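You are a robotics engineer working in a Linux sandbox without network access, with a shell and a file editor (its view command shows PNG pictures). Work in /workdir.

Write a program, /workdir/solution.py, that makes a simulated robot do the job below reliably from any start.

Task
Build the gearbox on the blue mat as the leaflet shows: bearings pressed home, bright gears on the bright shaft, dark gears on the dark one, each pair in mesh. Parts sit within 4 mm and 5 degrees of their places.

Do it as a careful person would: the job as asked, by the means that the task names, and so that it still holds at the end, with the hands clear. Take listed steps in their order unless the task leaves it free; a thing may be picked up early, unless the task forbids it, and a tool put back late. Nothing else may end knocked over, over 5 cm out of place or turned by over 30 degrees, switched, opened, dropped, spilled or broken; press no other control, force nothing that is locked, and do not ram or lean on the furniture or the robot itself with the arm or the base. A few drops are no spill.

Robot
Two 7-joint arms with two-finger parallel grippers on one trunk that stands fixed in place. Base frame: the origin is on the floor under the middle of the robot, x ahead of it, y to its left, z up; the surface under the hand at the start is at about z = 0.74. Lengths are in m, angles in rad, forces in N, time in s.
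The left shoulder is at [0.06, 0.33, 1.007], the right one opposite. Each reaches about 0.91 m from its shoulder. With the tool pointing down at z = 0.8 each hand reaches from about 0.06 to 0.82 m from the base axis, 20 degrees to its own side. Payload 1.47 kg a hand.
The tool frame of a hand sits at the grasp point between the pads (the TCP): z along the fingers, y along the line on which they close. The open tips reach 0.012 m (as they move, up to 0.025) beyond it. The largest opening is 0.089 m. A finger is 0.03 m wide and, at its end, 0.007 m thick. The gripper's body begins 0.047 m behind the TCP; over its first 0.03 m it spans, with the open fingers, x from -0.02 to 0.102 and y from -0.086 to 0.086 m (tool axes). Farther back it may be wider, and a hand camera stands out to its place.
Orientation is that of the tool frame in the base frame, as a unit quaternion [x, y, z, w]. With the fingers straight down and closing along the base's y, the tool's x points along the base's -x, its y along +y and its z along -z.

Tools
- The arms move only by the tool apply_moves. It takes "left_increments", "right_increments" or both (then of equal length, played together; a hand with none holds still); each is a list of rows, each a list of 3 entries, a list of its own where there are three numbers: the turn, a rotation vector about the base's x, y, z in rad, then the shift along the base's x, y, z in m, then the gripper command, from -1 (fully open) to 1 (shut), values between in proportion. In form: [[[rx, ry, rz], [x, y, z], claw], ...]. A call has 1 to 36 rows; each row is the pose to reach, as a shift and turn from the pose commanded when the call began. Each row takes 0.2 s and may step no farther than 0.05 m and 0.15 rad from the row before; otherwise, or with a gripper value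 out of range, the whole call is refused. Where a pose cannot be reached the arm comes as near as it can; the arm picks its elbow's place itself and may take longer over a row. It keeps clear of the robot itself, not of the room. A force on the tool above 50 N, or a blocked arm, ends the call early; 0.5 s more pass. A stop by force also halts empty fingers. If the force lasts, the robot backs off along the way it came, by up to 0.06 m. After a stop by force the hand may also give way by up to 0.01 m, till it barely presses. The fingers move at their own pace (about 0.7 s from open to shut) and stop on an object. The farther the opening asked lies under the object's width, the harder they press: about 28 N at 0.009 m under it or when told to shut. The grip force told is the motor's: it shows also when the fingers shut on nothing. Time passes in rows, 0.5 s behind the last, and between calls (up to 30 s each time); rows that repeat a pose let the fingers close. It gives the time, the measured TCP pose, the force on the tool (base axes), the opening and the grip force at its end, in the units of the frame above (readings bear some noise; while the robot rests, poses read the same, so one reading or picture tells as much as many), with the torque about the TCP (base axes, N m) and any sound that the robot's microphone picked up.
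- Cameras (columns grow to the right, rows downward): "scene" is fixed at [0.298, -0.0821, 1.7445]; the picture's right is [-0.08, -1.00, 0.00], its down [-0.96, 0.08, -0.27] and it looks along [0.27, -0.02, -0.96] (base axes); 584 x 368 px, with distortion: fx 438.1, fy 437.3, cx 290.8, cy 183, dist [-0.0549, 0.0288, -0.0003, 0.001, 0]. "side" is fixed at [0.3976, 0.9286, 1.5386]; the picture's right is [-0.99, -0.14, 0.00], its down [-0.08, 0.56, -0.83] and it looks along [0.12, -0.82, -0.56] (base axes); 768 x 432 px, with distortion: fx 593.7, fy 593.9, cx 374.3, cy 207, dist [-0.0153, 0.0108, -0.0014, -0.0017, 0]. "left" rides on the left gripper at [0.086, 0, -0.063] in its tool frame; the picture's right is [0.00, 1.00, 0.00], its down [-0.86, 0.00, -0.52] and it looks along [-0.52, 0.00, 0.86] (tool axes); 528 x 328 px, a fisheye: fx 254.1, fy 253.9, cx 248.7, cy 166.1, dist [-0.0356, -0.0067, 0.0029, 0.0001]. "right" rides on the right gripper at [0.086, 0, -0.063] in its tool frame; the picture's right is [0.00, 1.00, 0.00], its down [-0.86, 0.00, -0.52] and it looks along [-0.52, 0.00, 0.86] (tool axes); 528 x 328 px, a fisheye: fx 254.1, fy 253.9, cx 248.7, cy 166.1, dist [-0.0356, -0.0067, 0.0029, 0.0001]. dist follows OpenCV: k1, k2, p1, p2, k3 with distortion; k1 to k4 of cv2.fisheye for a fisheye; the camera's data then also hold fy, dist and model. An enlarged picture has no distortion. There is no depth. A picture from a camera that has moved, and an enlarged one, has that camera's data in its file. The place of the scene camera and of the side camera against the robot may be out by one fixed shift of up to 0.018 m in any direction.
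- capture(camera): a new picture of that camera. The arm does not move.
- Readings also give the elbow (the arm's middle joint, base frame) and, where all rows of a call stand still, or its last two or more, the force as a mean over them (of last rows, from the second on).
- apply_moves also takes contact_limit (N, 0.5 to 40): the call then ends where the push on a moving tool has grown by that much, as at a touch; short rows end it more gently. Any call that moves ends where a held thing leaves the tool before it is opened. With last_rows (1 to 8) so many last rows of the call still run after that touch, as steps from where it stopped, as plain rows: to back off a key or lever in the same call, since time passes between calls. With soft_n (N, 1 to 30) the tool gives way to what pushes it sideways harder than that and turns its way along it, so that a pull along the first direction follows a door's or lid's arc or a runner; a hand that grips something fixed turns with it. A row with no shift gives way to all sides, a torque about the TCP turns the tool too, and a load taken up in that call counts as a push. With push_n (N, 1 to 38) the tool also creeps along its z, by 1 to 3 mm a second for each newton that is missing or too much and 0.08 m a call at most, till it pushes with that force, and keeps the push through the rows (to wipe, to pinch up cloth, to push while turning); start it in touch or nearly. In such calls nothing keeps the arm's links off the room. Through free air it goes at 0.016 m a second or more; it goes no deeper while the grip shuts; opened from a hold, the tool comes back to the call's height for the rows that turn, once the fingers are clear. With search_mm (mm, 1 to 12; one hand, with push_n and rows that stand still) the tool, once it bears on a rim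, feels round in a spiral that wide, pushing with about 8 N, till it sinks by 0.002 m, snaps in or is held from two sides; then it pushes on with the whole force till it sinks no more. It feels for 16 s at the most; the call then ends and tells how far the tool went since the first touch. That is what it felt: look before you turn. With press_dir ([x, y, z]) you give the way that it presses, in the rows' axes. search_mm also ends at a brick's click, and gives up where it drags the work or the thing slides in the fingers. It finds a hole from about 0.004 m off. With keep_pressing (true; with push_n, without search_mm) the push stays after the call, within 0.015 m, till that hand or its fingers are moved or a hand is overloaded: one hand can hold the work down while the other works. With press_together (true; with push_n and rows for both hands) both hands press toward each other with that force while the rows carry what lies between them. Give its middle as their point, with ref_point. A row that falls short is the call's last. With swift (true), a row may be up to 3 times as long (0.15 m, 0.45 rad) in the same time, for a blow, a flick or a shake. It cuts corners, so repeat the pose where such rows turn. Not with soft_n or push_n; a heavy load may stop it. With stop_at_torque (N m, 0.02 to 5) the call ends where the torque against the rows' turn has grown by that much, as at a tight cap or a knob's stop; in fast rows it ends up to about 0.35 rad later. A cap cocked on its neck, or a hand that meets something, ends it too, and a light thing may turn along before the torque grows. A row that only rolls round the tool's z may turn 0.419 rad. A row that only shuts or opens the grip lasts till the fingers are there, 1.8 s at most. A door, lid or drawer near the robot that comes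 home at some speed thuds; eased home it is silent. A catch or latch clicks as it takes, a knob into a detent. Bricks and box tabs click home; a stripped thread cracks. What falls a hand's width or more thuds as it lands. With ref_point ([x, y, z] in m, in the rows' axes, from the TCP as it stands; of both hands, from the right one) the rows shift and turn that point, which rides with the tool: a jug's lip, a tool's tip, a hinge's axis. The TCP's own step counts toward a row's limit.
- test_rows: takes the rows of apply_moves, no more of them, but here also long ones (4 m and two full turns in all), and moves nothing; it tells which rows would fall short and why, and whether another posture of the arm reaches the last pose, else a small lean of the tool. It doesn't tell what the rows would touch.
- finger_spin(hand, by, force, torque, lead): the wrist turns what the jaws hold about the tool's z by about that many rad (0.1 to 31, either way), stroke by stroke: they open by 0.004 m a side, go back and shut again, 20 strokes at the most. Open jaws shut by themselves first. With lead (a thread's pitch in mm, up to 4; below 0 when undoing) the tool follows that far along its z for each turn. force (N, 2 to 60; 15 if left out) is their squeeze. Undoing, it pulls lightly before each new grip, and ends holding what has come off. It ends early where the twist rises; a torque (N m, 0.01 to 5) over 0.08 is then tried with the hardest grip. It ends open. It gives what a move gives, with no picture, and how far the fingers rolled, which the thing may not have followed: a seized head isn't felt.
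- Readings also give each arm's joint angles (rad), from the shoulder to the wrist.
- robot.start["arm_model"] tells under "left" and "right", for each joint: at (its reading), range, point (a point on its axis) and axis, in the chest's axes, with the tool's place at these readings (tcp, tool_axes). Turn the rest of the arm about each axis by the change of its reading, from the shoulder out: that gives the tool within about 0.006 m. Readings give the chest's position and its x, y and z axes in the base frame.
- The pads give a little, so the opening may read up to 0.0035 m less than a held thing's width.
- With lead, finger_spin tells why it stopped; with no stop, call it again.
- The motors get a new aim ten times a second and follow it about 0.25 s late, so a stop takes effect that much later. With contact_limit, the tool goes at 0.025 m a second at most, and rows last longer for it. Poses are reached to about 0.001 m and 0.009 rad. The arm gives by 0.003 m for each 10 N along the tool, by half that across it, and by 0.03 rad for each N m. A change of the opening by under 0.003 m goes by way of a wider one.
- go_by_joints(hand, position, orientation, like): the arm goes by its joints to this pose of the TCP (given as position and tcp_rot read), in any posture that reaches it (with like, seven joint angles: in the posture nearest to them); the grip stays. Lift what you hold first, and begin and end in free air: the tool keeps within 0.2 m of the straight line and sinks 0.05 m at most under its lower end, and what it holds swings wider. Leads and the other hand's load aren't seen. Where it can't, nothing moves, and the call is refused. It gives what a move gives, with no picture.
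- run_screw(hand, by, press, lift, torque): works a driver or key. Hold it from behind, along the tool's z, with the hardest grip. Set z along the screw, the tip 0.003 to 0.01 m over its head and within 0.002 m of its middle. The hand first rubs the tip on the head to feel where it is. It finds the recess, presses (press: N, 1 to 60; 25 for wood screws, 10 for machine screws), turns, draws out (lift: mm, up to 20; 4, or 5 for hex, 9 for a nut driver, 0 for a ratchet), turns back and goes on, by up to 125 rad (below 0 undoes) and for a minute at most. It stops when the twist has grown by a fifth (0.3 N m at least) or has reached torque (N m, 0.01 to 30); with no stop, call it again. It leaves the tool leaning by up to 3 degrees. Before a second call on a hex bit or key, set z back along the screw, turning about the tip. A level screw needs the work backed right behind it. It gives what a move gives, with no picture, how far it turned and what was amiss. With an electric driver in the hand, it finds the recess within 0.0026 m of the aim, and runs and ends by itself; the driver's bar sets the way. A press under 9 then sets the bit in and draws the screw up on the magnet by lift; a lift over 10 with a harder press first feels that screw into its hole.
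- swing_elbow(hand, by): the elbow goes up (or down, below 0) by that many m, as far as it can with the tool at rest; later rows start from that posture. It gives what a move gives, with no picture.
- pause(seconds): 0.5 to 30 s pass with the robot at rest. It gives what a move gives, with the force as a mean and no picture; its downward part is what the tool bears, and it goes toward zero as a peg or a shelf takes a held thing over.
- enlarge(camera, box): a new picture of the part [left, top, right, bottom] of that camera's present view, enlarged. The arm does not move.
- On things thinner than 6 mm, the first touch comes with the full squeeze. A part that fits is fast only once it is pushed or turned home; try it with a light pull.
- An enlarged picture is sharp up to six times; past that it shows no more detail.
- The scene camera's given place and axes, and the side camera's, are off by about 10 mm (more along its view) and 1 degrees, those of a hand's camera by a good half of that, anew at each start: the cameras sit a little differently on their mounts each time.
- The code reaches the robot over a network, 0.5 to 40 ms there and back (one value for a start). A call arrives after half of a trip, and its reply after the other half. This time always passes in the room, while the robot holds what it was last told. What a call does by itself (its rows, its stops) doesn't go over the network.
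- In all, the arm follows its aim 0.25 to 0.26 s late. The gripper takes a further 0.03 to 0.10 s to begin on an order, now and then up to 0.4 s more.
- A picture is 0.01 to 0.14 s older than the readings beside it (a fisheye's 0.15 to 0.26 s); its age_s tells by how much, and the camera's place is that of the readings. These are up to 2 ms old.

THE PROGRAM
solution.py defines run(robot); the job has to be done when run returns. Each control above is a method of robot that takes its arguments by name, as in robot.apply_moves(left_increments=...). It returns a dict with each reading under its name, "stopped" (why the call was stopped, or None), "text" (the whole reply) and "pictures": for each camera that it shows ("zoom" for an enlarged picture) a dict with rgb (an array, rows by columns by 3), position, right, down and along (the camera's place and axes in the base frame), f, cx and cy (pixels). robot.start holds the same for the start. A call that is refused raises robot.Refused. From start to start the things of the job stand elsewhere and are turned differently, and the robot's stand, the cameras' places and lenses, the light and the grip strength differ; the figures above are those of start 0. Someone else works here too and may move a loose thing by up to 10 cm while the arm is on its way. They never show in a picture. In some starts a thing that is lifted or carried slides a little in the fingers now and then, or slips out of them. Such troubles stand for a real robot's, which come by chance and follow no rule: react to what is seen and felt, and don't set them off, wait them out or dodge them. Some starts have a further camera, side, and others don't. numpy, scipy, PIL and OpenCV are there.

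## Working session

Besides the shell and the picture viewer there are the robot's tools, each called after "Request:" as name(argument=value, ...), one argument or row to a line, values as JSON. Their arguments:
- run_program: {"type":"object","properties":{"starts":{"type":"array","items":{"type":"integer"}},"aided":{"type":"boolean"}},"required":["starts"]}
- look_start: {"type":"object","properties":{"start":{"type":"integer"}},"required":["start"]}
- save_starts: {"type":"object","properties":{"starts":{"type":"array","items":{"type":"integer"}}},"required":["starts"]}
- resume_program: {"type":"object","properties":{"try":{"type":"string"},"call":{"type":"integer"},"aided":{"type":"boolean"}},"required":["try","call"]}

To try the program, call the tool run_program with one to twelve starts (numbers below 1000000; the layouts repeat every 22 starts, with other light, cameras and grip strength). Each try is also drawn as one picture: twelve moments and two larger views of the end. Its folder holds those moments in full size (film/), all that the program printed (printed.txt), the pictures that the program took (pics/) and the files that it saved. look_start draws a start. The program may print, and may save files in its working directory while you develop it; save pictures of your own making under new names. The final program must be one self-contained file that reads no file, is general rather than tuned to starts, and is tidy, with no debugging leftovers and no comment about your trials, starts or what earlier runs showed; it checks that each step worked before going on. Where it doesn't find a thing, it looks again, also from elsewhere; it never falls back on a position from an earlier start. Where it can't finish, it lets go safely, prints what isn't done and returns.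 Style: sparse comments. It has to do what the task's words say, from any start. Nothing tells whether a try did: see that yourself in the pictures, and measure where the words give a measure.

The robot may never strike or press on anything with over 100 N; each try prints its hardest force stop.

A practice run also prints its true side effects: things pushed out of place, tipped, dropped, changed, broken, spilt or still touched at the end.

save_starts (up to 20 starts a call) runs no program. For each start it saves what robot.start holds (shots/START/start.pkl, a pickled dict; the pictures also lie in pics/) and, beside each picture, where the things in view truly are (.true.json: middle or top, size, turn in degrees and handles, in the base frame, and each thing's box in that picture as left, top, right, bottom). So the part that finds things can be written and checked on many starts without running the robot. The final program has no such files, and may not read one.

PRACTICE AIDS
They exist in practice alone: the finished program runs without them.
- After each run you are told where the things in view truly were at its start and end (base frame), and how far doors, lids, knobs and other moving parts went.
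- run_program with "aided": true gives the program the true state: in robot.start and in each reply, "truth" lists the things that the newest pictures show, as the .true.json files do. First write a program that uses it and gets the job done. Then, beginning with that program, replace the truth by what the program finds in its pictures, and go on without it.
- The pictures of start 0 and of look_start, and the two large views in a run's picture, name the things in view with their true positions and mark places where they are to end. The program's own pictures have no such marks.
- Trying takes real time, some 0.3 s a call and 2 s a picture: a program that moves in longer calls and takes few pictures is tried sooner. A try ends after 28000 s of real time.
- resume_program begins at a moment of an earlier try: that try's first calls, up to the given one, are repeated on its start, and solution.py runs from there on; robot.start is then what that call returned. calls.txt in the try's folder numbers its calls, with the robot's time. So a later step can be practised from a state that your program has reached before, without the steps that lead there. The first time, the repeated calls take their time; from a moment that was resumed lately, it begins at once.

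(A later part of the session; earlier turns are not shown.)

Request:
run_program(
  starts=[0,4,5,10,11,14,21],
  aided=true,
)

```text
start 0: the program ran to its end; ended at 1085 s after 608 calls; force stops 0; side effects: none; picture: runs/033_start0/film.png
truly, at the start (base frame, m): long bright shaft middle [0.724, -0.315, 0.796], turned -92.0 degrees; dark shaft middle [0.722, -0.361, 0.791], turned -92.0 degrees; short yellow-plated spindle middle [0.824, -0.385, 0.771], turned -159.0 degrees; shift drum middle [0.421, -0.263, 0.782], turned 140.0 degrees; bronze thrust collar middle [0.656, -0.006, 0.744], turned 32.0 degrees; bronze thrust collar middle [0.435, -0.187, 0.744], turned -73.0 degrees; hollow dowel middle [0.505, -0.277, 0.75], turned 101.0 degrees; bright red-ringed gear middle [0.511, -0.155, 0.746], turned 157.0 degrees; dark red-ringed gear middle [0.576, 0.212, 0.746], turned 47.0 degrees; bright yellow-ringed gear middle [0.444, 0.063, 0.746], turned 79.0 degrees; dark yellow-ringed gear middle [0.765, 0.156, 0.746], turned 63.0 degrees; bright green-ringed gear middle [0.552, 0.11, 0.746], turned 88.0 degrees; dark green-ringed gear middle [0.722, 0.039, 0.746], turned -107.0 degrees; bright blue-ringed gear middle [0.483, 0.196, 0.746], turned 162.0 degrees; dark blue-ringed gear middle [0.571, 0.016, 0.746], turned -3.0 degrees; white-ringed kick pinion middle [0.356, -0.061, 0.746], turned 1.0 degrees
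truly, at the end (base frame, m): long bright shaft middle [0.604, -0.13, 0.813], turned -92.0 degrees; dark shaft middle [0.604, -0.17, 0.808], turned -92.0 degrees; short yellow-plated spindle middle [0.631, -0.209, 0.793], turned -128.0 degrees; shift drum middle [0.654, -0.145, 0.804], turned 118.0 degrees; bronze thrust collar middle [0.604, -0.13, 0.837], turned 35.0 degrees; hollow dowel middle [0.659, -0.23, 0.795], turned 80.0 degrees; bronze thrust collar middle [0.604, -0.169, 0.837], turned -73.0 degrees; hollow dowel middle [0.563, -0.106, 0.795], turned 81.0 degrees; bright red-ringed gear middle [0.604, -0.13, 0.791], turned 127.0 degrees; dark red-ringed gear middle [0.604, -0.17, 0.791], turned 62.0 degrees; bright yellow-ringed gear middle [0.604, -0.13, 0.803], turned 84.0 degrees; dark yellow-ringed gear middle [0.604, -0.169, 0.803], turned 94.0 degrees; bright green-ringed gear middle [0.604, -0.13, 0.815], turned 86.0 degrees; dark green-ringed gear middle [0.604, -0.169, 0.815], turned 134.0 degrees; bright blue-ringed gear middle [0.604, -0.13, 0.827], turned 162.0 degrees; dark blue-ringed gear middle [0.604, -0.17, 0.827], turned -3.0 degrees
The gearbox is built.

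start 4: the program ran to its end; ended at 1103 s after 773 calls; force stops 0; side effects: none; picture: runs/033_start4/film.png
truly, at the start (base frame, m): long bright shaft middle [0.682, -0.339, 0.796], turned -94.0 degrees; dark shaft middle [0.679, -0.385, 0.791], turned -94.0 degrees; short yellow-plated spindle middle [0.57, -0.364, 0.771], turned 143.0 degrees; shift drum middle [0.725, -0.255, 0.782], turned -119.0 degrees; bronze thrust collar middle [0.858, -0.473, 0.744], turned 64.0 degrees; hollow dowel middle [0.507, -0.278, 0.75], turned 157.0 degrees; bronze thrust collar middle [0.389, -0.168, 0.744], turned -162.0 degrees; hollow dowel middle [0.665, -0.253, 0.75], turned -156.0 degrees; bright red-ringed gear middle [0.49, -0.04, 0.746], turned 179.0 degrees; dark red-ringed gear middle [0.632, 0.014, 0.746], turned -103.0 degrees; bright yellow-ringed gear middle [0.587, 0.092, 0.746], turned -24.0 degrees; dark yellow-ringed gear middle [0.865, 0.17, 0.746], turned -163.0 degrees; bright green-ringed gear middle [0.403, 0.102, 0.746], turned -28.0 degrees; dark green-ringed gear middle [0.779, 0.167, 0.746], turned 155.0 degrees; bright blue-ringed gear middle [0.722, -0.134, 0.746], turned -53.0 degrees; dark blue-ringed gear middle [0.381, 0.241, 0.746], turned 126.0 degrees
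truly, at the end (base frame, m): long bright shaft middle [0.604, -0.13, 0.813], turned -94.0 degrees; dark shaft middle [0.604, -0.169, 0.808], turned -94.0 degrees; short yellow-plated spindle middle [0.631, -0.208, 0.793], turned 143.0 degrees; shift drum middle [0.654, -0.145, 0.804], turned -118.0 degrees; bronze thrust collar middle [0.604, -0.169, 0.837], turned 4.0 degrees; hollow dowel middle [0.563, -0.106, 0.795], turned 154.0 degrees; bronze thrust collar middle [0.604, -0.13, 0.837], turned -163.0 degrees; hollow dowel middle [0.659, -0.23, 0.795], turned -102.0 degrees; bright red-ringed gear middle [0.604, -0.13, 0.791], turned 180.0 degrees; dark red-ringed gear middle [0.604, -0.169, 0.791], turned -87.0 degrees; bright yellow-ringed gear middle [0.604, -0.13, 0.803], turned -20.0 degrees; dark yellow-ringed gear middle [0.604, -0.169, 0.803], turned -146.0 degrees; bright green-ringed gear middle [0.604, -0.129, 0.815], turned -24.0 degrees; dark green-ringed gear middle [0.604, -0.169, 0.815], turned -168.0 degrees; bright blue-ringed gear middle [0.604, -0.13, 0.827], turned -38.0 degrees; dark blue-ringed gear middle [0.604, -0.169, 0.827], turned 128.0 degrees
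The dark yellow gear: the left arm was stopped on its way: stopped (left hand): the held thing left the tool; the commanded pose is now the measured one.
The dark yellow gear: it is not where it was seen.
The dowel: it sits badly in the fingers.
The gearbox is built.

start 5: the program ran to its end; ended at 1045 s after 625 calls; force stops 0; side effects: none; picture: runs/033_start5/film.png
truly, at the start (base frame, m): long bright shaft middle [0.719, -0.236, 0.796], turned -88.0 degrees; dark shaft middle [0.72, -0.282, 0.791], turned -88.0 degrees; short yellow-plated spindle middle [0.584, -0.26, 0.771], turned -107.0 degrees; shift drum middle [0.525, -0.306, 0.782], turned -61.0 degrees; bronze thrust collar middle [0.47, 0.009, 0.744], turned -104.0 degrees; hollow dowel middle [0.521, -0.423, 0.75], turned 41.0 degrees; bronze thrust collar middle [0.837, -0.392, 0.744], turned 113.0 degrees; bright red-ringed gear middle [0.823, 0.182, 0.746], turned -53.0 degrees; dark red-ringed gear middle [0.618, 0.177, 0.746], turned -119.0 degrees; bright yellow-ringed gear middle [0.456, -0.085, 0.746], turned 40.0 degrees; dark yellow-ringed gear middle [0.376, 0.173, 0.746], turned -106.0 degrees; bright green-ringed gear middle [0.586, 0.256, 0.746], turned -7.0 degrees; dark green-ringed gear middle [0.724, 0.122, 0.746], turned -160.0 degrees; bright blue-ringed gear middle [0.5, -0.19, 0.746], turned 5.0 degrees; dark blue-ringed gear middle [0.547, 0.063, 0.746], turned -174.0 degrees; white-ringed kick pinion middle [0.628, 0.065, 0.746], turned 136.0 degrees
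truly, at the end (base frame, m): long bright shaft middle [0.604, -0.08, 0.813], turned -88.0 degrees; dark shaft middle [0.604, -0.119, 0.808], turned -84.0 degrees; short yellow-plated spindle middle [0.631, -0.159, 0.793], turned -106.0 degrees; shift drum middle [0.654, -0.095, 0.804], turned -94.0 degrees; bronze thrust collar middle [0.604, -0.08, 0.837], turned -103.0 degrees; hollow dowel middle [0.563, -0.056, 0.795], turned 50.0 degrees; bronze thrust collar middle [0.604, -0.119, 0.837], turned -10.0 degrees; hollow dowel middle [0.659, -0.18, 0.795], turned -87.0 degrees; bright red-ringed gear middle [0.604, -0.08, 0.791], turned -49.0 degrees; dark red-ringed gear middle [0.604, -0.119, 0.791], turned -96.0 degrees; bright yellow-ringed gear middle [0.604, -0.08, 0.803], turned 140.0 degrees; dark yellow-ringed gear middle [0.604, -0.12, 0.803], turned -166.0 degrees; bright green-ringed gear middle [0.604, -0.079, 0.815], turned 55.0 degrees; dark green-ringed gear middle [0.604, -0.119, 0.815], turned 51.0 degrees; bright blue-ringed gear middle [0.604, -0.08, 0.827], turned 5.0 degrees; dark blue-ringed gear middle [0.604, -0.119, 0.827], turned 134.0 degrees
The dark shaft: it slipped in the fingers.
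The bright yellow gear: the right arm was stopped on its way: stopped (right hand): the held thing left the tool; the commanded pose is now the measured one.
The bright yellow gear: it is not at its place.
The dark green gear: it slipped in the fingers.
The dark green gear: the right arm was stopped on its way: stopped (right hand): the held thing left the tool; the commanded pose is now the measured one.
The collar: the right arm was stopped on its way: stopped (right hand): the held thing left the tool; the commanded pose is now the measured one.
The gearbox is built.

start 10: the program ran to its end; ended at 1230 s after 810 calls; force stops 0; side effects: none; picture: runs/033_start10/film.png
truly, at the start (base frame, m): long bright shaft middle [0.725, -0.273, 0.796], turned -93.0 degrees; dark shaft middle [0.723, -0.319, 0.791], turned -93.0 degrees; short yellow-plated spindle middle [0.501, -0.258, 0.771], turned 131.0 degrees; shift drum middle [0.718, -0.192, 0.782], turned -165.0 degrees; bronze thrust collar middle [0.597, -0.393, 0.744], turned -55.0 degrees; hollow dowel middle [0.559, -0.47, 0.75], turned 95.0 degrees; bronze thrust collar middle [0.9, -0.394, 0.744], turned 178.0 degrees; hollow dowel middle [0.527, -0.375, 0.75], turned 177.0 degrees; bright red-ringed gear middle [0.552, -0.256, 0.746], turned -126.0 degrees; dark red-ringed gear middle [0.568, 0.181, 0.746], turned -29.0 degrees; bright yellow-ringed gear middle [0.717, -0.135, 0.746], turned 26.0 degrees; dark yellow-ringed gear middle [0.461, -0.06, 0.746], turned 33.0 degrees; bright green-ringed gear middle [0.683, 0.015, 0.746], turned -82.0 degrees; dark green-ringed gear middle [0.852, 0.134, 0.746], turned -169.0 degrees; bright blue-ringed gear middle [0.477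, 0.024, 0.746], turned -111.0 degrees; dark blue-ringed gear middle [0.561, 0.083, 0.746], turned -11.0 degrees
truly, at the end (base frame, m): long bright shaft middle [0.604, -0.13, 0.813], turned -93.0 degrees; dark shaft middle [0.604, -0.169, 0.808], turned -94.0 degrees; short yellow-plated spindle middle [0.631, -0.208, 0.793], turned 130.0 degrees; shift drum middle [0.654, -0.145, 0.804], turned -165.0 degrees; bronze thrust collar middle [0.604, -0.13, 0.837], turned -63.0 degrees; hollow dowel middle [0.659, -0.23, 0.795], turned 5.0 degrees; bronze thrust collar middle [0.604, -0.169, 0.837], turned -47.0 degrees; hollow dowel middle [0.563, -0.106, 0.795], turned 149.0 degrees; bright red-ringed gear middle [0.604, -0.13, 0.791], turned -125.0 degrees; dark red-ringed gear middle [0.604, -0.17, 0.791], turned -29.0 degrees; bright yellow-ringed gear middle [0.604, -0.13, 0.803], turned 32.0 degrees; dark yellow-ringed gear middle [0.604, -0.169, 0.803], turned 86.0 degrees; bright green-ringed gear middle [0.604, -0.13, 0.815], turned -48.0 degrees; dark green-ringed gear middle [0.604, -0.17, 0.815], turned -131.0 degrees; bright blue-ringed gear middle [0.604, -0.13, 0.827], turned -106.0 degrees; dark blue-ringed gear middle [0.604, -0.17, 0.827], turned -39.0 degrees
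The dark red gear: it slipped in the fingers.
The collar: no clear way for the right arm.
The dowel: it would not go in.
The gearbox is built.

start 11: the program ran to its end; ended at 1284 s after 778 calls; force stops 0; side effects: none; picture: runs/033_start11/film.png
truly, at the start (base frame, m): long bright shaft middle [0.733, -0.225, 0.796], turned -88.0 degrees; dark shaft middle [0.735, -0.271, 0.791], turned -88.0 degrees; short yellow-plated spindle middle [0.739, -0.129, 0.771], turned -149.0 degrees; shift drum middle [0.548, -0.316, 0.782], turned -146.0 degrees; bronze thrust collar middle [0.512, -0.204, 0.744], turned -87.0 degrees; hollow dowel middle [0.546, -0.412, 0.75], turned 95.0 degrees; bronze thrust collar middle [0.607, -0.358, 0.744], turned 13.0 degrees; hollow dowel middle [0.507, -0.157, 0.75], turned -167.0 degrees; bright red-ringed gear middle [0.519, -0.077, 0.746], turned 156.0 degrees; dark red-ringed gear middle [0.406, 0.065, 0.746], turned -20.0 degrees; bright yellow-ringed gear middle [0.777, 0.267, 0.746], turned 22.0 degrees; dark yellow-ringed gear middle [0.499, 0.061, 0.746], turned -129.0 degrees; bright green-ringed gear middle [0.683, 0.108, 0.746], turned 36.0 degrees; dark green-ringed gear middle [0.452, 0.279, 0.746], turned 150.0 degrees; bright blue-ringed gear middle [0.43, -0.034, 0.746], turned -127.0 degrees; dark blue-ringed gear middle [0.608, 0.078, 0.746], turned -1.0 degrees
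truly, at the end (base frame, m): long bright shaft middle [0.604, -0.08, 0.813], turned -81.0 degrees; dark shaft middle [0.604, -0.119, 0.808], turned -85.0 degrees; short yellow-plated spindle middle [0.631, -0.159, 0.793], turned -150.0 degrees; shift drum middle [0.654, -0.095, 0.804], turned 162.0 degrees; bronze thrust collar middle [0.604, -0.119, 0.837], turned -85.0 degrees; hollow dowel middle [0.659, -0.18, 0.795], turned 22.0 degrees; bronze thrust collar middle [0.604, -0.08, 0.837], turned 21.0 degrees; hollow dowel middle [0.563, -0.056, 0.795], turned -172.0 degrees; bright red-ringed gear middle [0.604, -0.079, 0.791], turned 144.0 degrees; dark red-ringed gear middle [0.604, -0.119, 0.791], turned -50.0 degrees; bright yellow-ringed gear middle [0.605, -0.08, 0.803], turned 27.0 degrees; dark yellow-ringed gear middle [0.604, -0.119, 0.803], turned -113.0 degrees; bright green-ringed gear middle [0.604, -0.08, 0.815], turned 97.0 degrees; dark green-ringed gear middle [0.604, -0.119, 0.815], turned 179.0 degrees; bright blue-ringed gear middle [0.604, -0.08, 0.827], turned -128.0 degrees; dark blue-ringed gear middle [0.604, -0.119, 0.827], turned 0.0 degrees
The bright shaft: it slipped in the fingers.
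The bright red gear: the fingers did not close on it.
The bright green gear: the right arm was stopped on its way: stopped (right hand): the held thing left the tool; the commanded pose is now the measured one.
The bright green gear: it is not at its place.
The collar: there is no room to take hold of it.
The collar: there is no room to take hold of it.
The collar: it was not found.
The gearbox is built.

start 14: the program ran to its end; ended at 1005 s after 565 calls; force stops 0; side effects: none; picture: runs/033_start14/film.png
truly, at the start (base frame, m): long bright shaft middle [0.703, -0.273, 0.796], turned -87.0 degrees; dark shaft middle [0.705, -0.319, 0.791], turned -87.0 degrees; short yellow-plated spindle middle [0.668, -0.422, 0.781], turned -165.0 degrees; shift drum middle [0.583, -0.267, 0.782], turned 179.0 degrees; bronze thrust collar middle [0.599, -0.336, 0.744], turned 90.0 degrees; hollow dowel middle [0.512, -0.103, 0.75], turned 18.0 degrees; bronze thrust collar middle [0.754, -0.48, 0.744], turned -113.0 degrees; hollow dowel middle [0.512, -0.242, 0.75], turned -144.0 degrees; bright red-ringed gear middle [0.697, 0.081, 0.746], turned -148.0 degrees; dark red-ringed gear middle [0.439, -0.052, 0.746], turned 115.0 degrees; bright yellow-ringed gear middle [0.717, 0.023, 0.746], turned -96.0 degrees; dark yellow-ringed gear middle [0.786, 0.23, 0.746], turned 107.0 degrees; bright green-ringed gear middle [0.559, 0.058, 0.746], turned 61.0 degrees; dark green-ringed gear middle [0.664, 0.22, 0.746], turned 78.0 degrees; bright blue-ringed gear middle [0.398, -0.146, 0.746], turned 153.0 degrees; dark blue-ringed gear middle [0.445, 0.124, 0.746], turned 171.0 degrees
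truly, at the end (base frame, m): long bright shaft middle [0.604, -0.13, 0.813], turned -87.0 degrees; dark shaft middle [0.604, -0.17, 0.808], turned -85.0 degrees; short yellow-plated spindle middle [0.631, -0.209, 0.793], turned -166.0 degrees; shift drum middle [0.654, -0.145, 0.804], turned -144.0 degrees; bronze thrust collar middle [0.604, -0.13, 0.837], turned 89.0 degrees; hollow dowel middle [0.563, -0.106, 0.795], turned 18.0 degrees; bronze thrust collar middle [0.604, -0.169, 0.837], turned -119.0 degrees; hollow dowel middle [0.659, -0.23, 0.795], turned -143.0 degrees; bright red-ringed gear middle [0.604, -0.13, 0.791], turned -125.0 degrees; dark red-ringed gear middle [0.604, -0.169, 0.791], turned 122.0 degrees; bright yellow-ringed gear middle [0.604, -0.13, 0.803], turned -50.0 degrees; dark yellow-ringed gear middle [0.604, -0.17, 0.803], turned 138.0 degrees; bright green-ringed gear middle [0.604, -0.13, 0.815], turned 50.0 degrees; dark green-ringed gear middle [0.604, -0.169, 0.815], turned 176.0 degrees; bright blue-ringed gear middle [0.604, -0.13, 0.827], turned 180.0 degrees; dark blue-ringed gear middle [0.604, -0.169, 0.827], turned 95.0 degrees
The gearbox is built.

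start 21: the program ran to its end; ended at 961 s after 609 calls; force stops 0; side effects: none; picture: runs/033_start21/film.png
truly, at the start (base frame, m): long bright shaft middle [0.715, -0.313, 0.796], turned -90.0 degrees; dark shaft middle [0.715, -0.359, 0.791], turned -90.0 degrees; short yellow-plated spindle middle [0.827, -0.38, 0.771], turned 12.0 degrees; shift drum middle [0.546, -0.332, 0.782], turned -81.0 degrees; bronze thrust collar middle [0.708, -0.245, 0.744], turned -151.0 degrees; hollow dowel middle [0.886, -0.421, 0.75], turned 95.0 degrees; bronze thrust collar middle [0.48, -0.399, 0.744], turned 143.0 degrees; hollow dowel middle [0.823, -0.437, 0.75], turned -47.0 degrees; bright red-ringed gear middle [0.636, 0.051, 0.746], turned -80.0 degrees; dark red-ringed gear middle [0.525, 0.195, 0.746], turned -90.0 degrees; bright yellow-ringed gear middle [0.446, 0.025, 0.746], turned 167.0 degrees; dark yellow-ringed gear middle [0.542, 0.044, 0.746], turned 87.0 degrees; bright green-ringed gear middle [0.319, 0.156, 0.746], turned -145.0 degrees; dark green-ringed gear middle [0.632, 0.112, 0.746], turned -100.0 degrees; bright blue-ringed gear middle [0.448, -0.234, 0.746], turned -107.0 degrees; dark blue-ringed gear middle [0.713, 0.077, 0.746], turned 136.0 degrees
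truly, at the end (base frame, m): long bright shaft middle [0.604, -0.13, 0.813], turned -92.0 degrees; dark shaft middle [0.604, -0.169, 0.808], turned -92.0 degrees; short yellow-plated spindle middle [0.631, -0.208, 0.793], turned 41.0 degrees; shift drum middle [0.654, -0.145, 0.804], turned -21.0 degrees; bronze thrust collar middle [0.604, -0.13, 0.837], turned -151.0 degrees; hollow dowel middle [0.659, -0.23, 0.795], turned -99.0 degrees; bronze thrust collar middle [0.604, -0.169, 0.837], turned 143.0 degrees; hollow dowel middle [0.563, -0.106, 0.795], turned 9.0 degrees; bright red-ringed gear middle [0.604, -0.13, 0.791], turned -89.0 degrees; dark red-ringed gear middle [0.604, -0.169, 0.791], turned -90.0 degrees; bright yellow-ringed gear middle [0.604, -0.13, 0.803], turned 163.0 degrees; dark yellow-ringed gear middle [0.604, -0.17, 0.803], turned 71.0 degrees; bright green-ringed gear middle [0.604, -0.13, 0.815], turned -169.0 degrees; dark green-ringed gear middle [0.604, -0.169, 0.815], turned -61.0 degrees; bright blue-ringed gear middle [0.604, -0.13, 0.827], turned -103.0 degrees; dark blue-ringed gear middle [0.604, -0.17, 0.827], turned -143.0 degrees
The dark green gear: the fingers did not close on it.
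The dowel: it sits badly in the fingers.
The gearbox is built.
```

View /workdir/runs/033_start11/film.png

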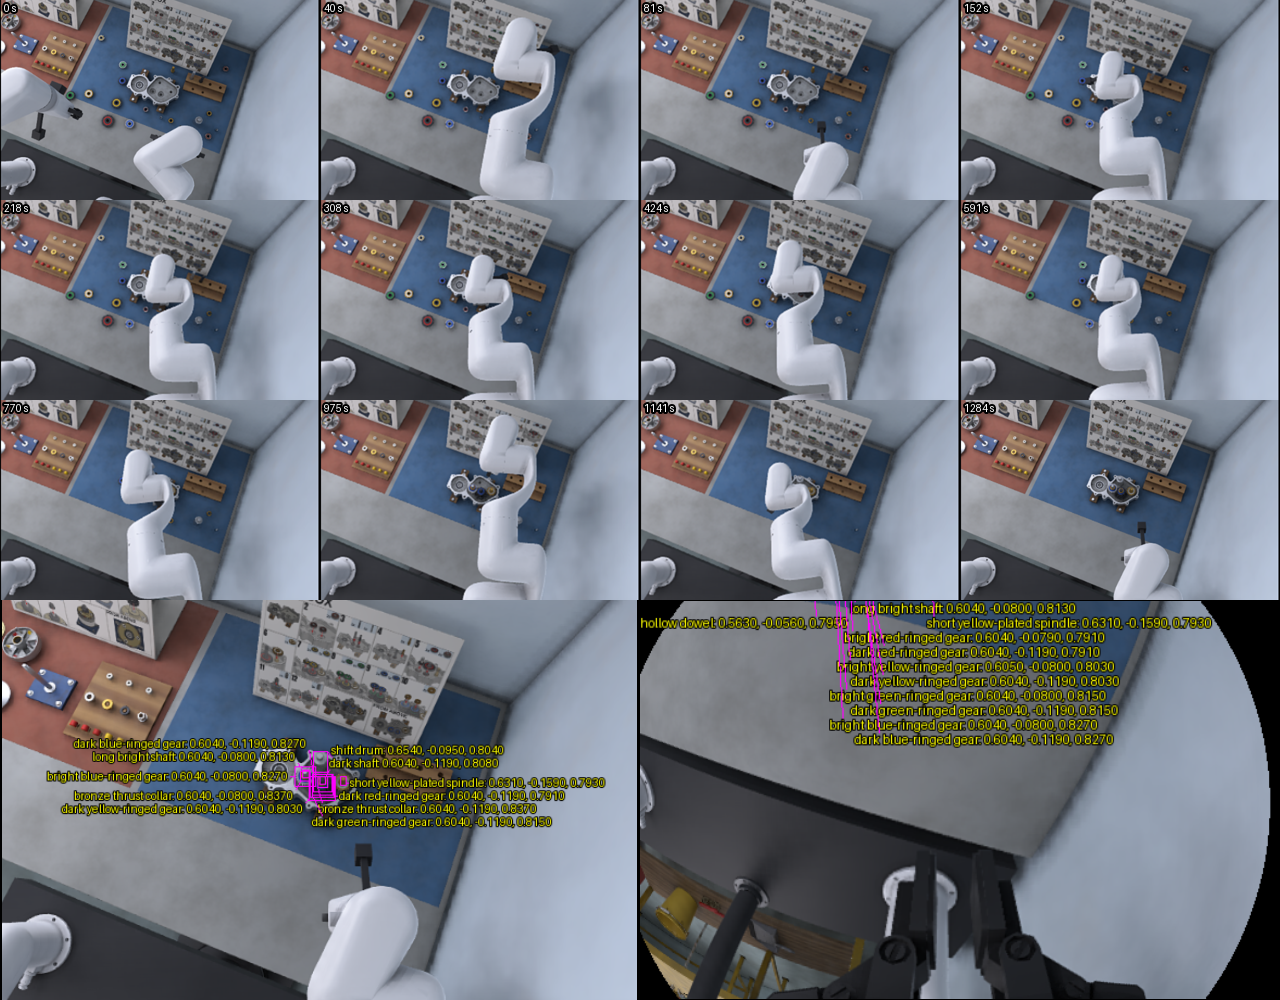

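```bash
cd /workdir; f=runs/033_start11/log.txt; n=$(grep -n "STEP collar 0" $f | head -1 | cut -d: -f1); tail -n +$n $f | grep -v " search \| case offset\| joints \| load " | sed -n 1,75p | cut -c1-230
```

```text
823s #474 p127 STEP collar 0
826s #476 p128 loose collar(511,-204)0.95 dowel(506,-157)0.67 kickpinion(511,-205)0.29? collar(606,-357)0.96 dowel(546,-412)0.72 shiftdrum(547,-315)0.62
826s #476 p128 plan collar@[ 511.5 -204.3  744.7] s0.95x6 right c2.0 [c0.0 yaw6.15 p-0.00 o20 d0.0] [c0.0 yaw6.15 p-0.00 o14 d0.0] held[ 0.  0. 36.] p0.00 out[0. 0.] to [ 459. -137.  740.] t0.00
832s #479 p129 hover dowel@[ 507.4 -156.5  750.2] s0.70x1 [1.14 0.43 0.05]
836s #481 p129 gripped 10.00 10.00 [-0.3 -0.7  0.1] [ 0.37  0.35 -0.    2.2   0.    0.59 -2.64]
836s #482 p130 held [-0.78  0.    0.68] look 0.58 [ 0.38 -0.35 -0.17] 0.31
846s #487 p131 lowered True 2.16 [ 0.83  0.9  -1.1 ] [ 0.44 -0.4  -0.05]
850s #489 p131 STEP collar 1
851s #491 p132 loose collar(511,-204)0.95 kickpinion(511,-204)0.28? collar(606,-357)0.96 dowel(546,-412)0.72 shiftdrum(547,-315)0.62 dowel(457,-138)0.56
851s #491 p132 plan collar@[ 511.2 -204.3  744.7] s0.95x7 None
851s #491 p132 PRINT The collar: there is no room to take hold of it.
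851s #491 p132 STEP collar 2
861s #493 p133 loose collar(511,-204)0.95 kickpinion(511,-204)0.28? collar(607,-358)0.96 dowel(546,-413)0.74 shiftdrum(547,-316)0.60 dowel(457,-138)0.56
861s #493 p133 plan collar@[ 607.  -358.2  744.7] s0.96x6 right c0.3 [c0.3 yaw0.52 p-0.00 o32 d0.0] [c0.0 yaw0.65 p-0.00 o26 d0.0] held[ 0.  0. 28.] p0.00 out[0. 0.] to [604. -80. 833.] t0.00
864s #496 p134 hover collar@[ 606.9 -358.   744.7] s0.95x1 [-0.06  0.15  0.05]
868s #498 p134 gripped 21.90 22.00 [-0.2 -0.6  0.3] [ 0.35  0.59 -0.43  1.9   0.37  0.72  2.32]
868s #499 p135 held [ 1.37  0.   -1.04] look 0.76 [ 0.56 -0.41 -1.18] 0.03
872s #500 p135 replanned [c0.0 yaw0.65 p0.00 o26 d0.0] collar@[603.6 -79.5 837.7]
884s #511 p137 lowered False 0.00 [1.1  0.21 0.2 ] [ 1.11 -0.58  0.26]
888s #514 p138 above collar@[603.8 -79.7 838.1] s0.64x1 [ 0.19 -0.17  0.46]
888s #514 p138 STEP collar 0
890s #516 p139 loose collar(512,-204)0.95 kickpinion(512,-204)0.28? dowel(546,-413)0.74 shiftdrum(547,-316)0.60 dowel(458,-137)0.58
899s #522 p142 examined collar@[ 511.8 -203.9  744.7] s0.95x8 -> collar@[ 511.9 -204.3  744.7] s0.55x3 collar@[ 512.  -204.5  745.9]ax[-0.03  0.04  1.  ] s0.99x1
899s #522 p142 plan collar@[ 512.  -204.5  745.9]ax[-0.03  0.04  1.  ] s0.99x1 None
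899s #522 p142 PRINT The collar: there is no room to take hold of it.
899s #522 p142 STEP collar 1
908s #524 p143 loose collar(512,-204)0.96 kickpinion(512,-204)0.28? dowel(546,-413)0.75 shiftdrum(547,-316)0.60 dowel(458,-137)0.56
912s #526 p144 loose collar(512,-204)0.96 kickpinion(512,-204)0.28? dowel(546,-413)0.75 shiftdrum(547,-316)0.60 dowel(458,-137)0.55
918s #529 p145 loose collar(512,-204)0.96 kickpinion(512,-204)0.28? dowel(546,-413)0.75 shiftdrum(547,-316)0.60 dowel(458,-137)0.55
923s #532 p146 loose collar(512,-204)0.93 kickpinion(512,-204)0.28? dowel(546,-413)0.75 shiftdrum(547,-316)0.60 dowel(458,-137)0.55
929s #535 p147 loose collar(512,-204)0.93 kickpinion(512,-204)0.28? dowel(546,-413)0.75 shiftdrum(547,-316)0.60 dowel(458,-137)0.55
931s #537 p148 loose collar(512,-204)0.93 kickpinion(512,-204)0.28? dowel(546,-413)0.75 shiftdrum(547,-316)0.60 dowel(458,-137)0.55
936s #539 p149 loose collar(512,-204)0.93 kickpinion(512,-204)0.28? dowel(546,-413)0.75 shiftdrum(547,-316)0.60 dowel(458,-137)0.56
943s #541 p150 loose collar(512,-204)0.92 kickpinion(512,-205)0.28? dowel(546,-413)0.75 shiftdrum(547,-316)0.60 dowel(458,-138)0.58
943s #541 p150 combed collar@[ 512.2 -204.6  744.7] s0.51x3 collar~@[ 631.9 -161.9  797.3]ax[-0.66 -0.23  0.72] s0.08x3
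943s #541 p150 combed collar@[ 512.2 -204.6  744.7] s0.50x3
943s #541 p150 combed collar@[ 512.2 -204.6  744.7] s0.50x3 collar@[ 627.3 -160.6  794.7]ax[0.27 0.16 0.95] s0.22x3
943s #541 p150 combed
943s #541 p150 combed
943s #541 p150 combed
943s #541 p150 combed
943s #541 p150 combed collar@[ 511.8 -204.2  745.1]ax[ 0.12 -0.11  0.99] s0.56x4 collar@[ 627.4 -160.6  795.2]ax[0.24 0.18 0.96] s0.23x3
943s #541 p150 combed collar@[ 511.9 -204.   744.7] s0.78x3
975s #543 p151 loose collar(512,-204)0.92 dowel(546,-413)0.75 shiftdrum(547,-316)0.60 dowel(458,-138)0.58
975s #543 p151 combed collar@[ 631.2 -155.3  796.2]ax[-0.17 -0.36  0.92] s0.26x2
985s #545 p152 loose collar(512,-204)0.92 dowel(545,-412)0.75 shiftdrum(547,-316)0.61 dowel(458,-138)0.58
985s #545 p152 combed
995s #547 p153 loose collar(512,-204)0.92 dowel(545,-412)0.75 shiftdrum(547,-316)0.61 dowel(458,-138)0.58
995s #547 p153 combed
1005s #550 p154 loose collar(512,-204)0.92 dowel(545,-412)0.75 shiftdrum(547,-316)0.61 dowel(458,-138)0.58
1005s #550 p154 combed
1013s #553 p155 loose collar(512,-204)0.91 dowel(547,-412)0.75 shiftdrum(548,-315)0.61 dowel(458,-138)0.58
1013s #553 p155 combed collar@[ 512.  -204.6  747.7] s0.57x4
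1013s #553 p155 PRINT The collar: it was not found.
1013s #553 p155 STEP collar 2
1013s #553 p155 plan collar@[ 512.  -204.5  745.9]ax[-0.03  0.04  1.  ] s0.91x7 right c0.1 [c0.1 yaw2.19 p-0.05 o32 d0.0] [c0.0 yaw2.23 p-0.00 o26 d0.0] held[ 0.  0. 28.] p0.00 out[0. 0.] to [ 604. -119.  833.] t0.00
1022s #556 p156 hover collar@[ 512.3 -204.2  746. ]ax[-0.03  0.04  1.  ] s0.84x1 [0.28 0.28 0.05]
1026s #558 p156 gripped 22.00 22.00 [ 0.1 -1.   0.3] [ 0.46  0.34 -0.17  2.26  0.01  0.53  1.24]
1026s #559 p157 held [-0.22  0.    0.56] look 0.76 [-0.59 -0.4   0.18] -2.71
1040s #569 p159 lowered False 0.00 [ 1.5   1.66 -3.1 ] [1.16 0.18 1.97]
1044s #572 p160 above collar@[ 604.1 -119.   838.5] s0.77x1 [0.15 0.29 0.83]
1044s #572 p160 STEP shift drum 0
1047s #574 p161 loose dowel(546,-412)0.75 shiftdrum(547,-316)0.61 dowel(458,-138)0.58
1047s #574 p161 plan shiftdrum@[ 547.2 -315.9  782.2] s0.61x8 right c0.2 [c0.2 yaw1.05 p-0.00 o42 d0.0] [c0.1 yaw0.13 p-0.00 o36 d0.0] held[ 0.  0. 76.] p0.00 out[0. 0.] to [654. -94. 762.] t0.00
1050s #577 p162 hover shiftdrum@[ 547.4 -315.8  782.2] s0.69x1 [0.18 0.16 0.05]
1054s #579 p162 gripped 31.30 32.00 [0.1 0.2 0.4] [ 0.47  0.31 -0.45  2.15  0.2   0.71  1.97]
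1054s #580 p163 held [0.39 0.   0.94] look 0.59 [-0.19 -0.79 -0.1 ] 0.46
1076s #592 p165 lowered False 0.00 [-2.02 -0.77  1.2 ] [-1.42 -1.81  0.92]
1083s #595 p166 above shiftdrum@[654.  -93.9 804.2] s0.58x1 [0.15 0.24 0.07]
1083s #595 p166 STEP dowel 0
1086s #597 p167 loose dowel(546,-412)0.75 dowel(459,-137)0.60
1086s #597 p167 plan dowel@[ 458.6 -137.4  750.2] s0.60x9 right c0.0 [c0.0 yaw6.15 p-0.00 o20 d0.0] [c0.0 yaw6.15 p-0.00 o14 d0.0] held[ 0.  0. 36.] p0.00 out[0. 0.] to [562. -56. 785.] t0.00
1089s #600 p168 hover dowel@[ 459.1 -137.6  750.2] s0.60x1 [ 0.46 -0.23  0.05]
1093s #602 p168 gripped 9.80 10.00 [-0.8  0.   0. ] [ 0.41  0.26  0.04  2.35 -0.02  0.53 -2.55]
1093s #603 p169 held [-0.14  0.   -1.71] look 0.56 [ 0.56 -0.39 -0.38] 0.44
```

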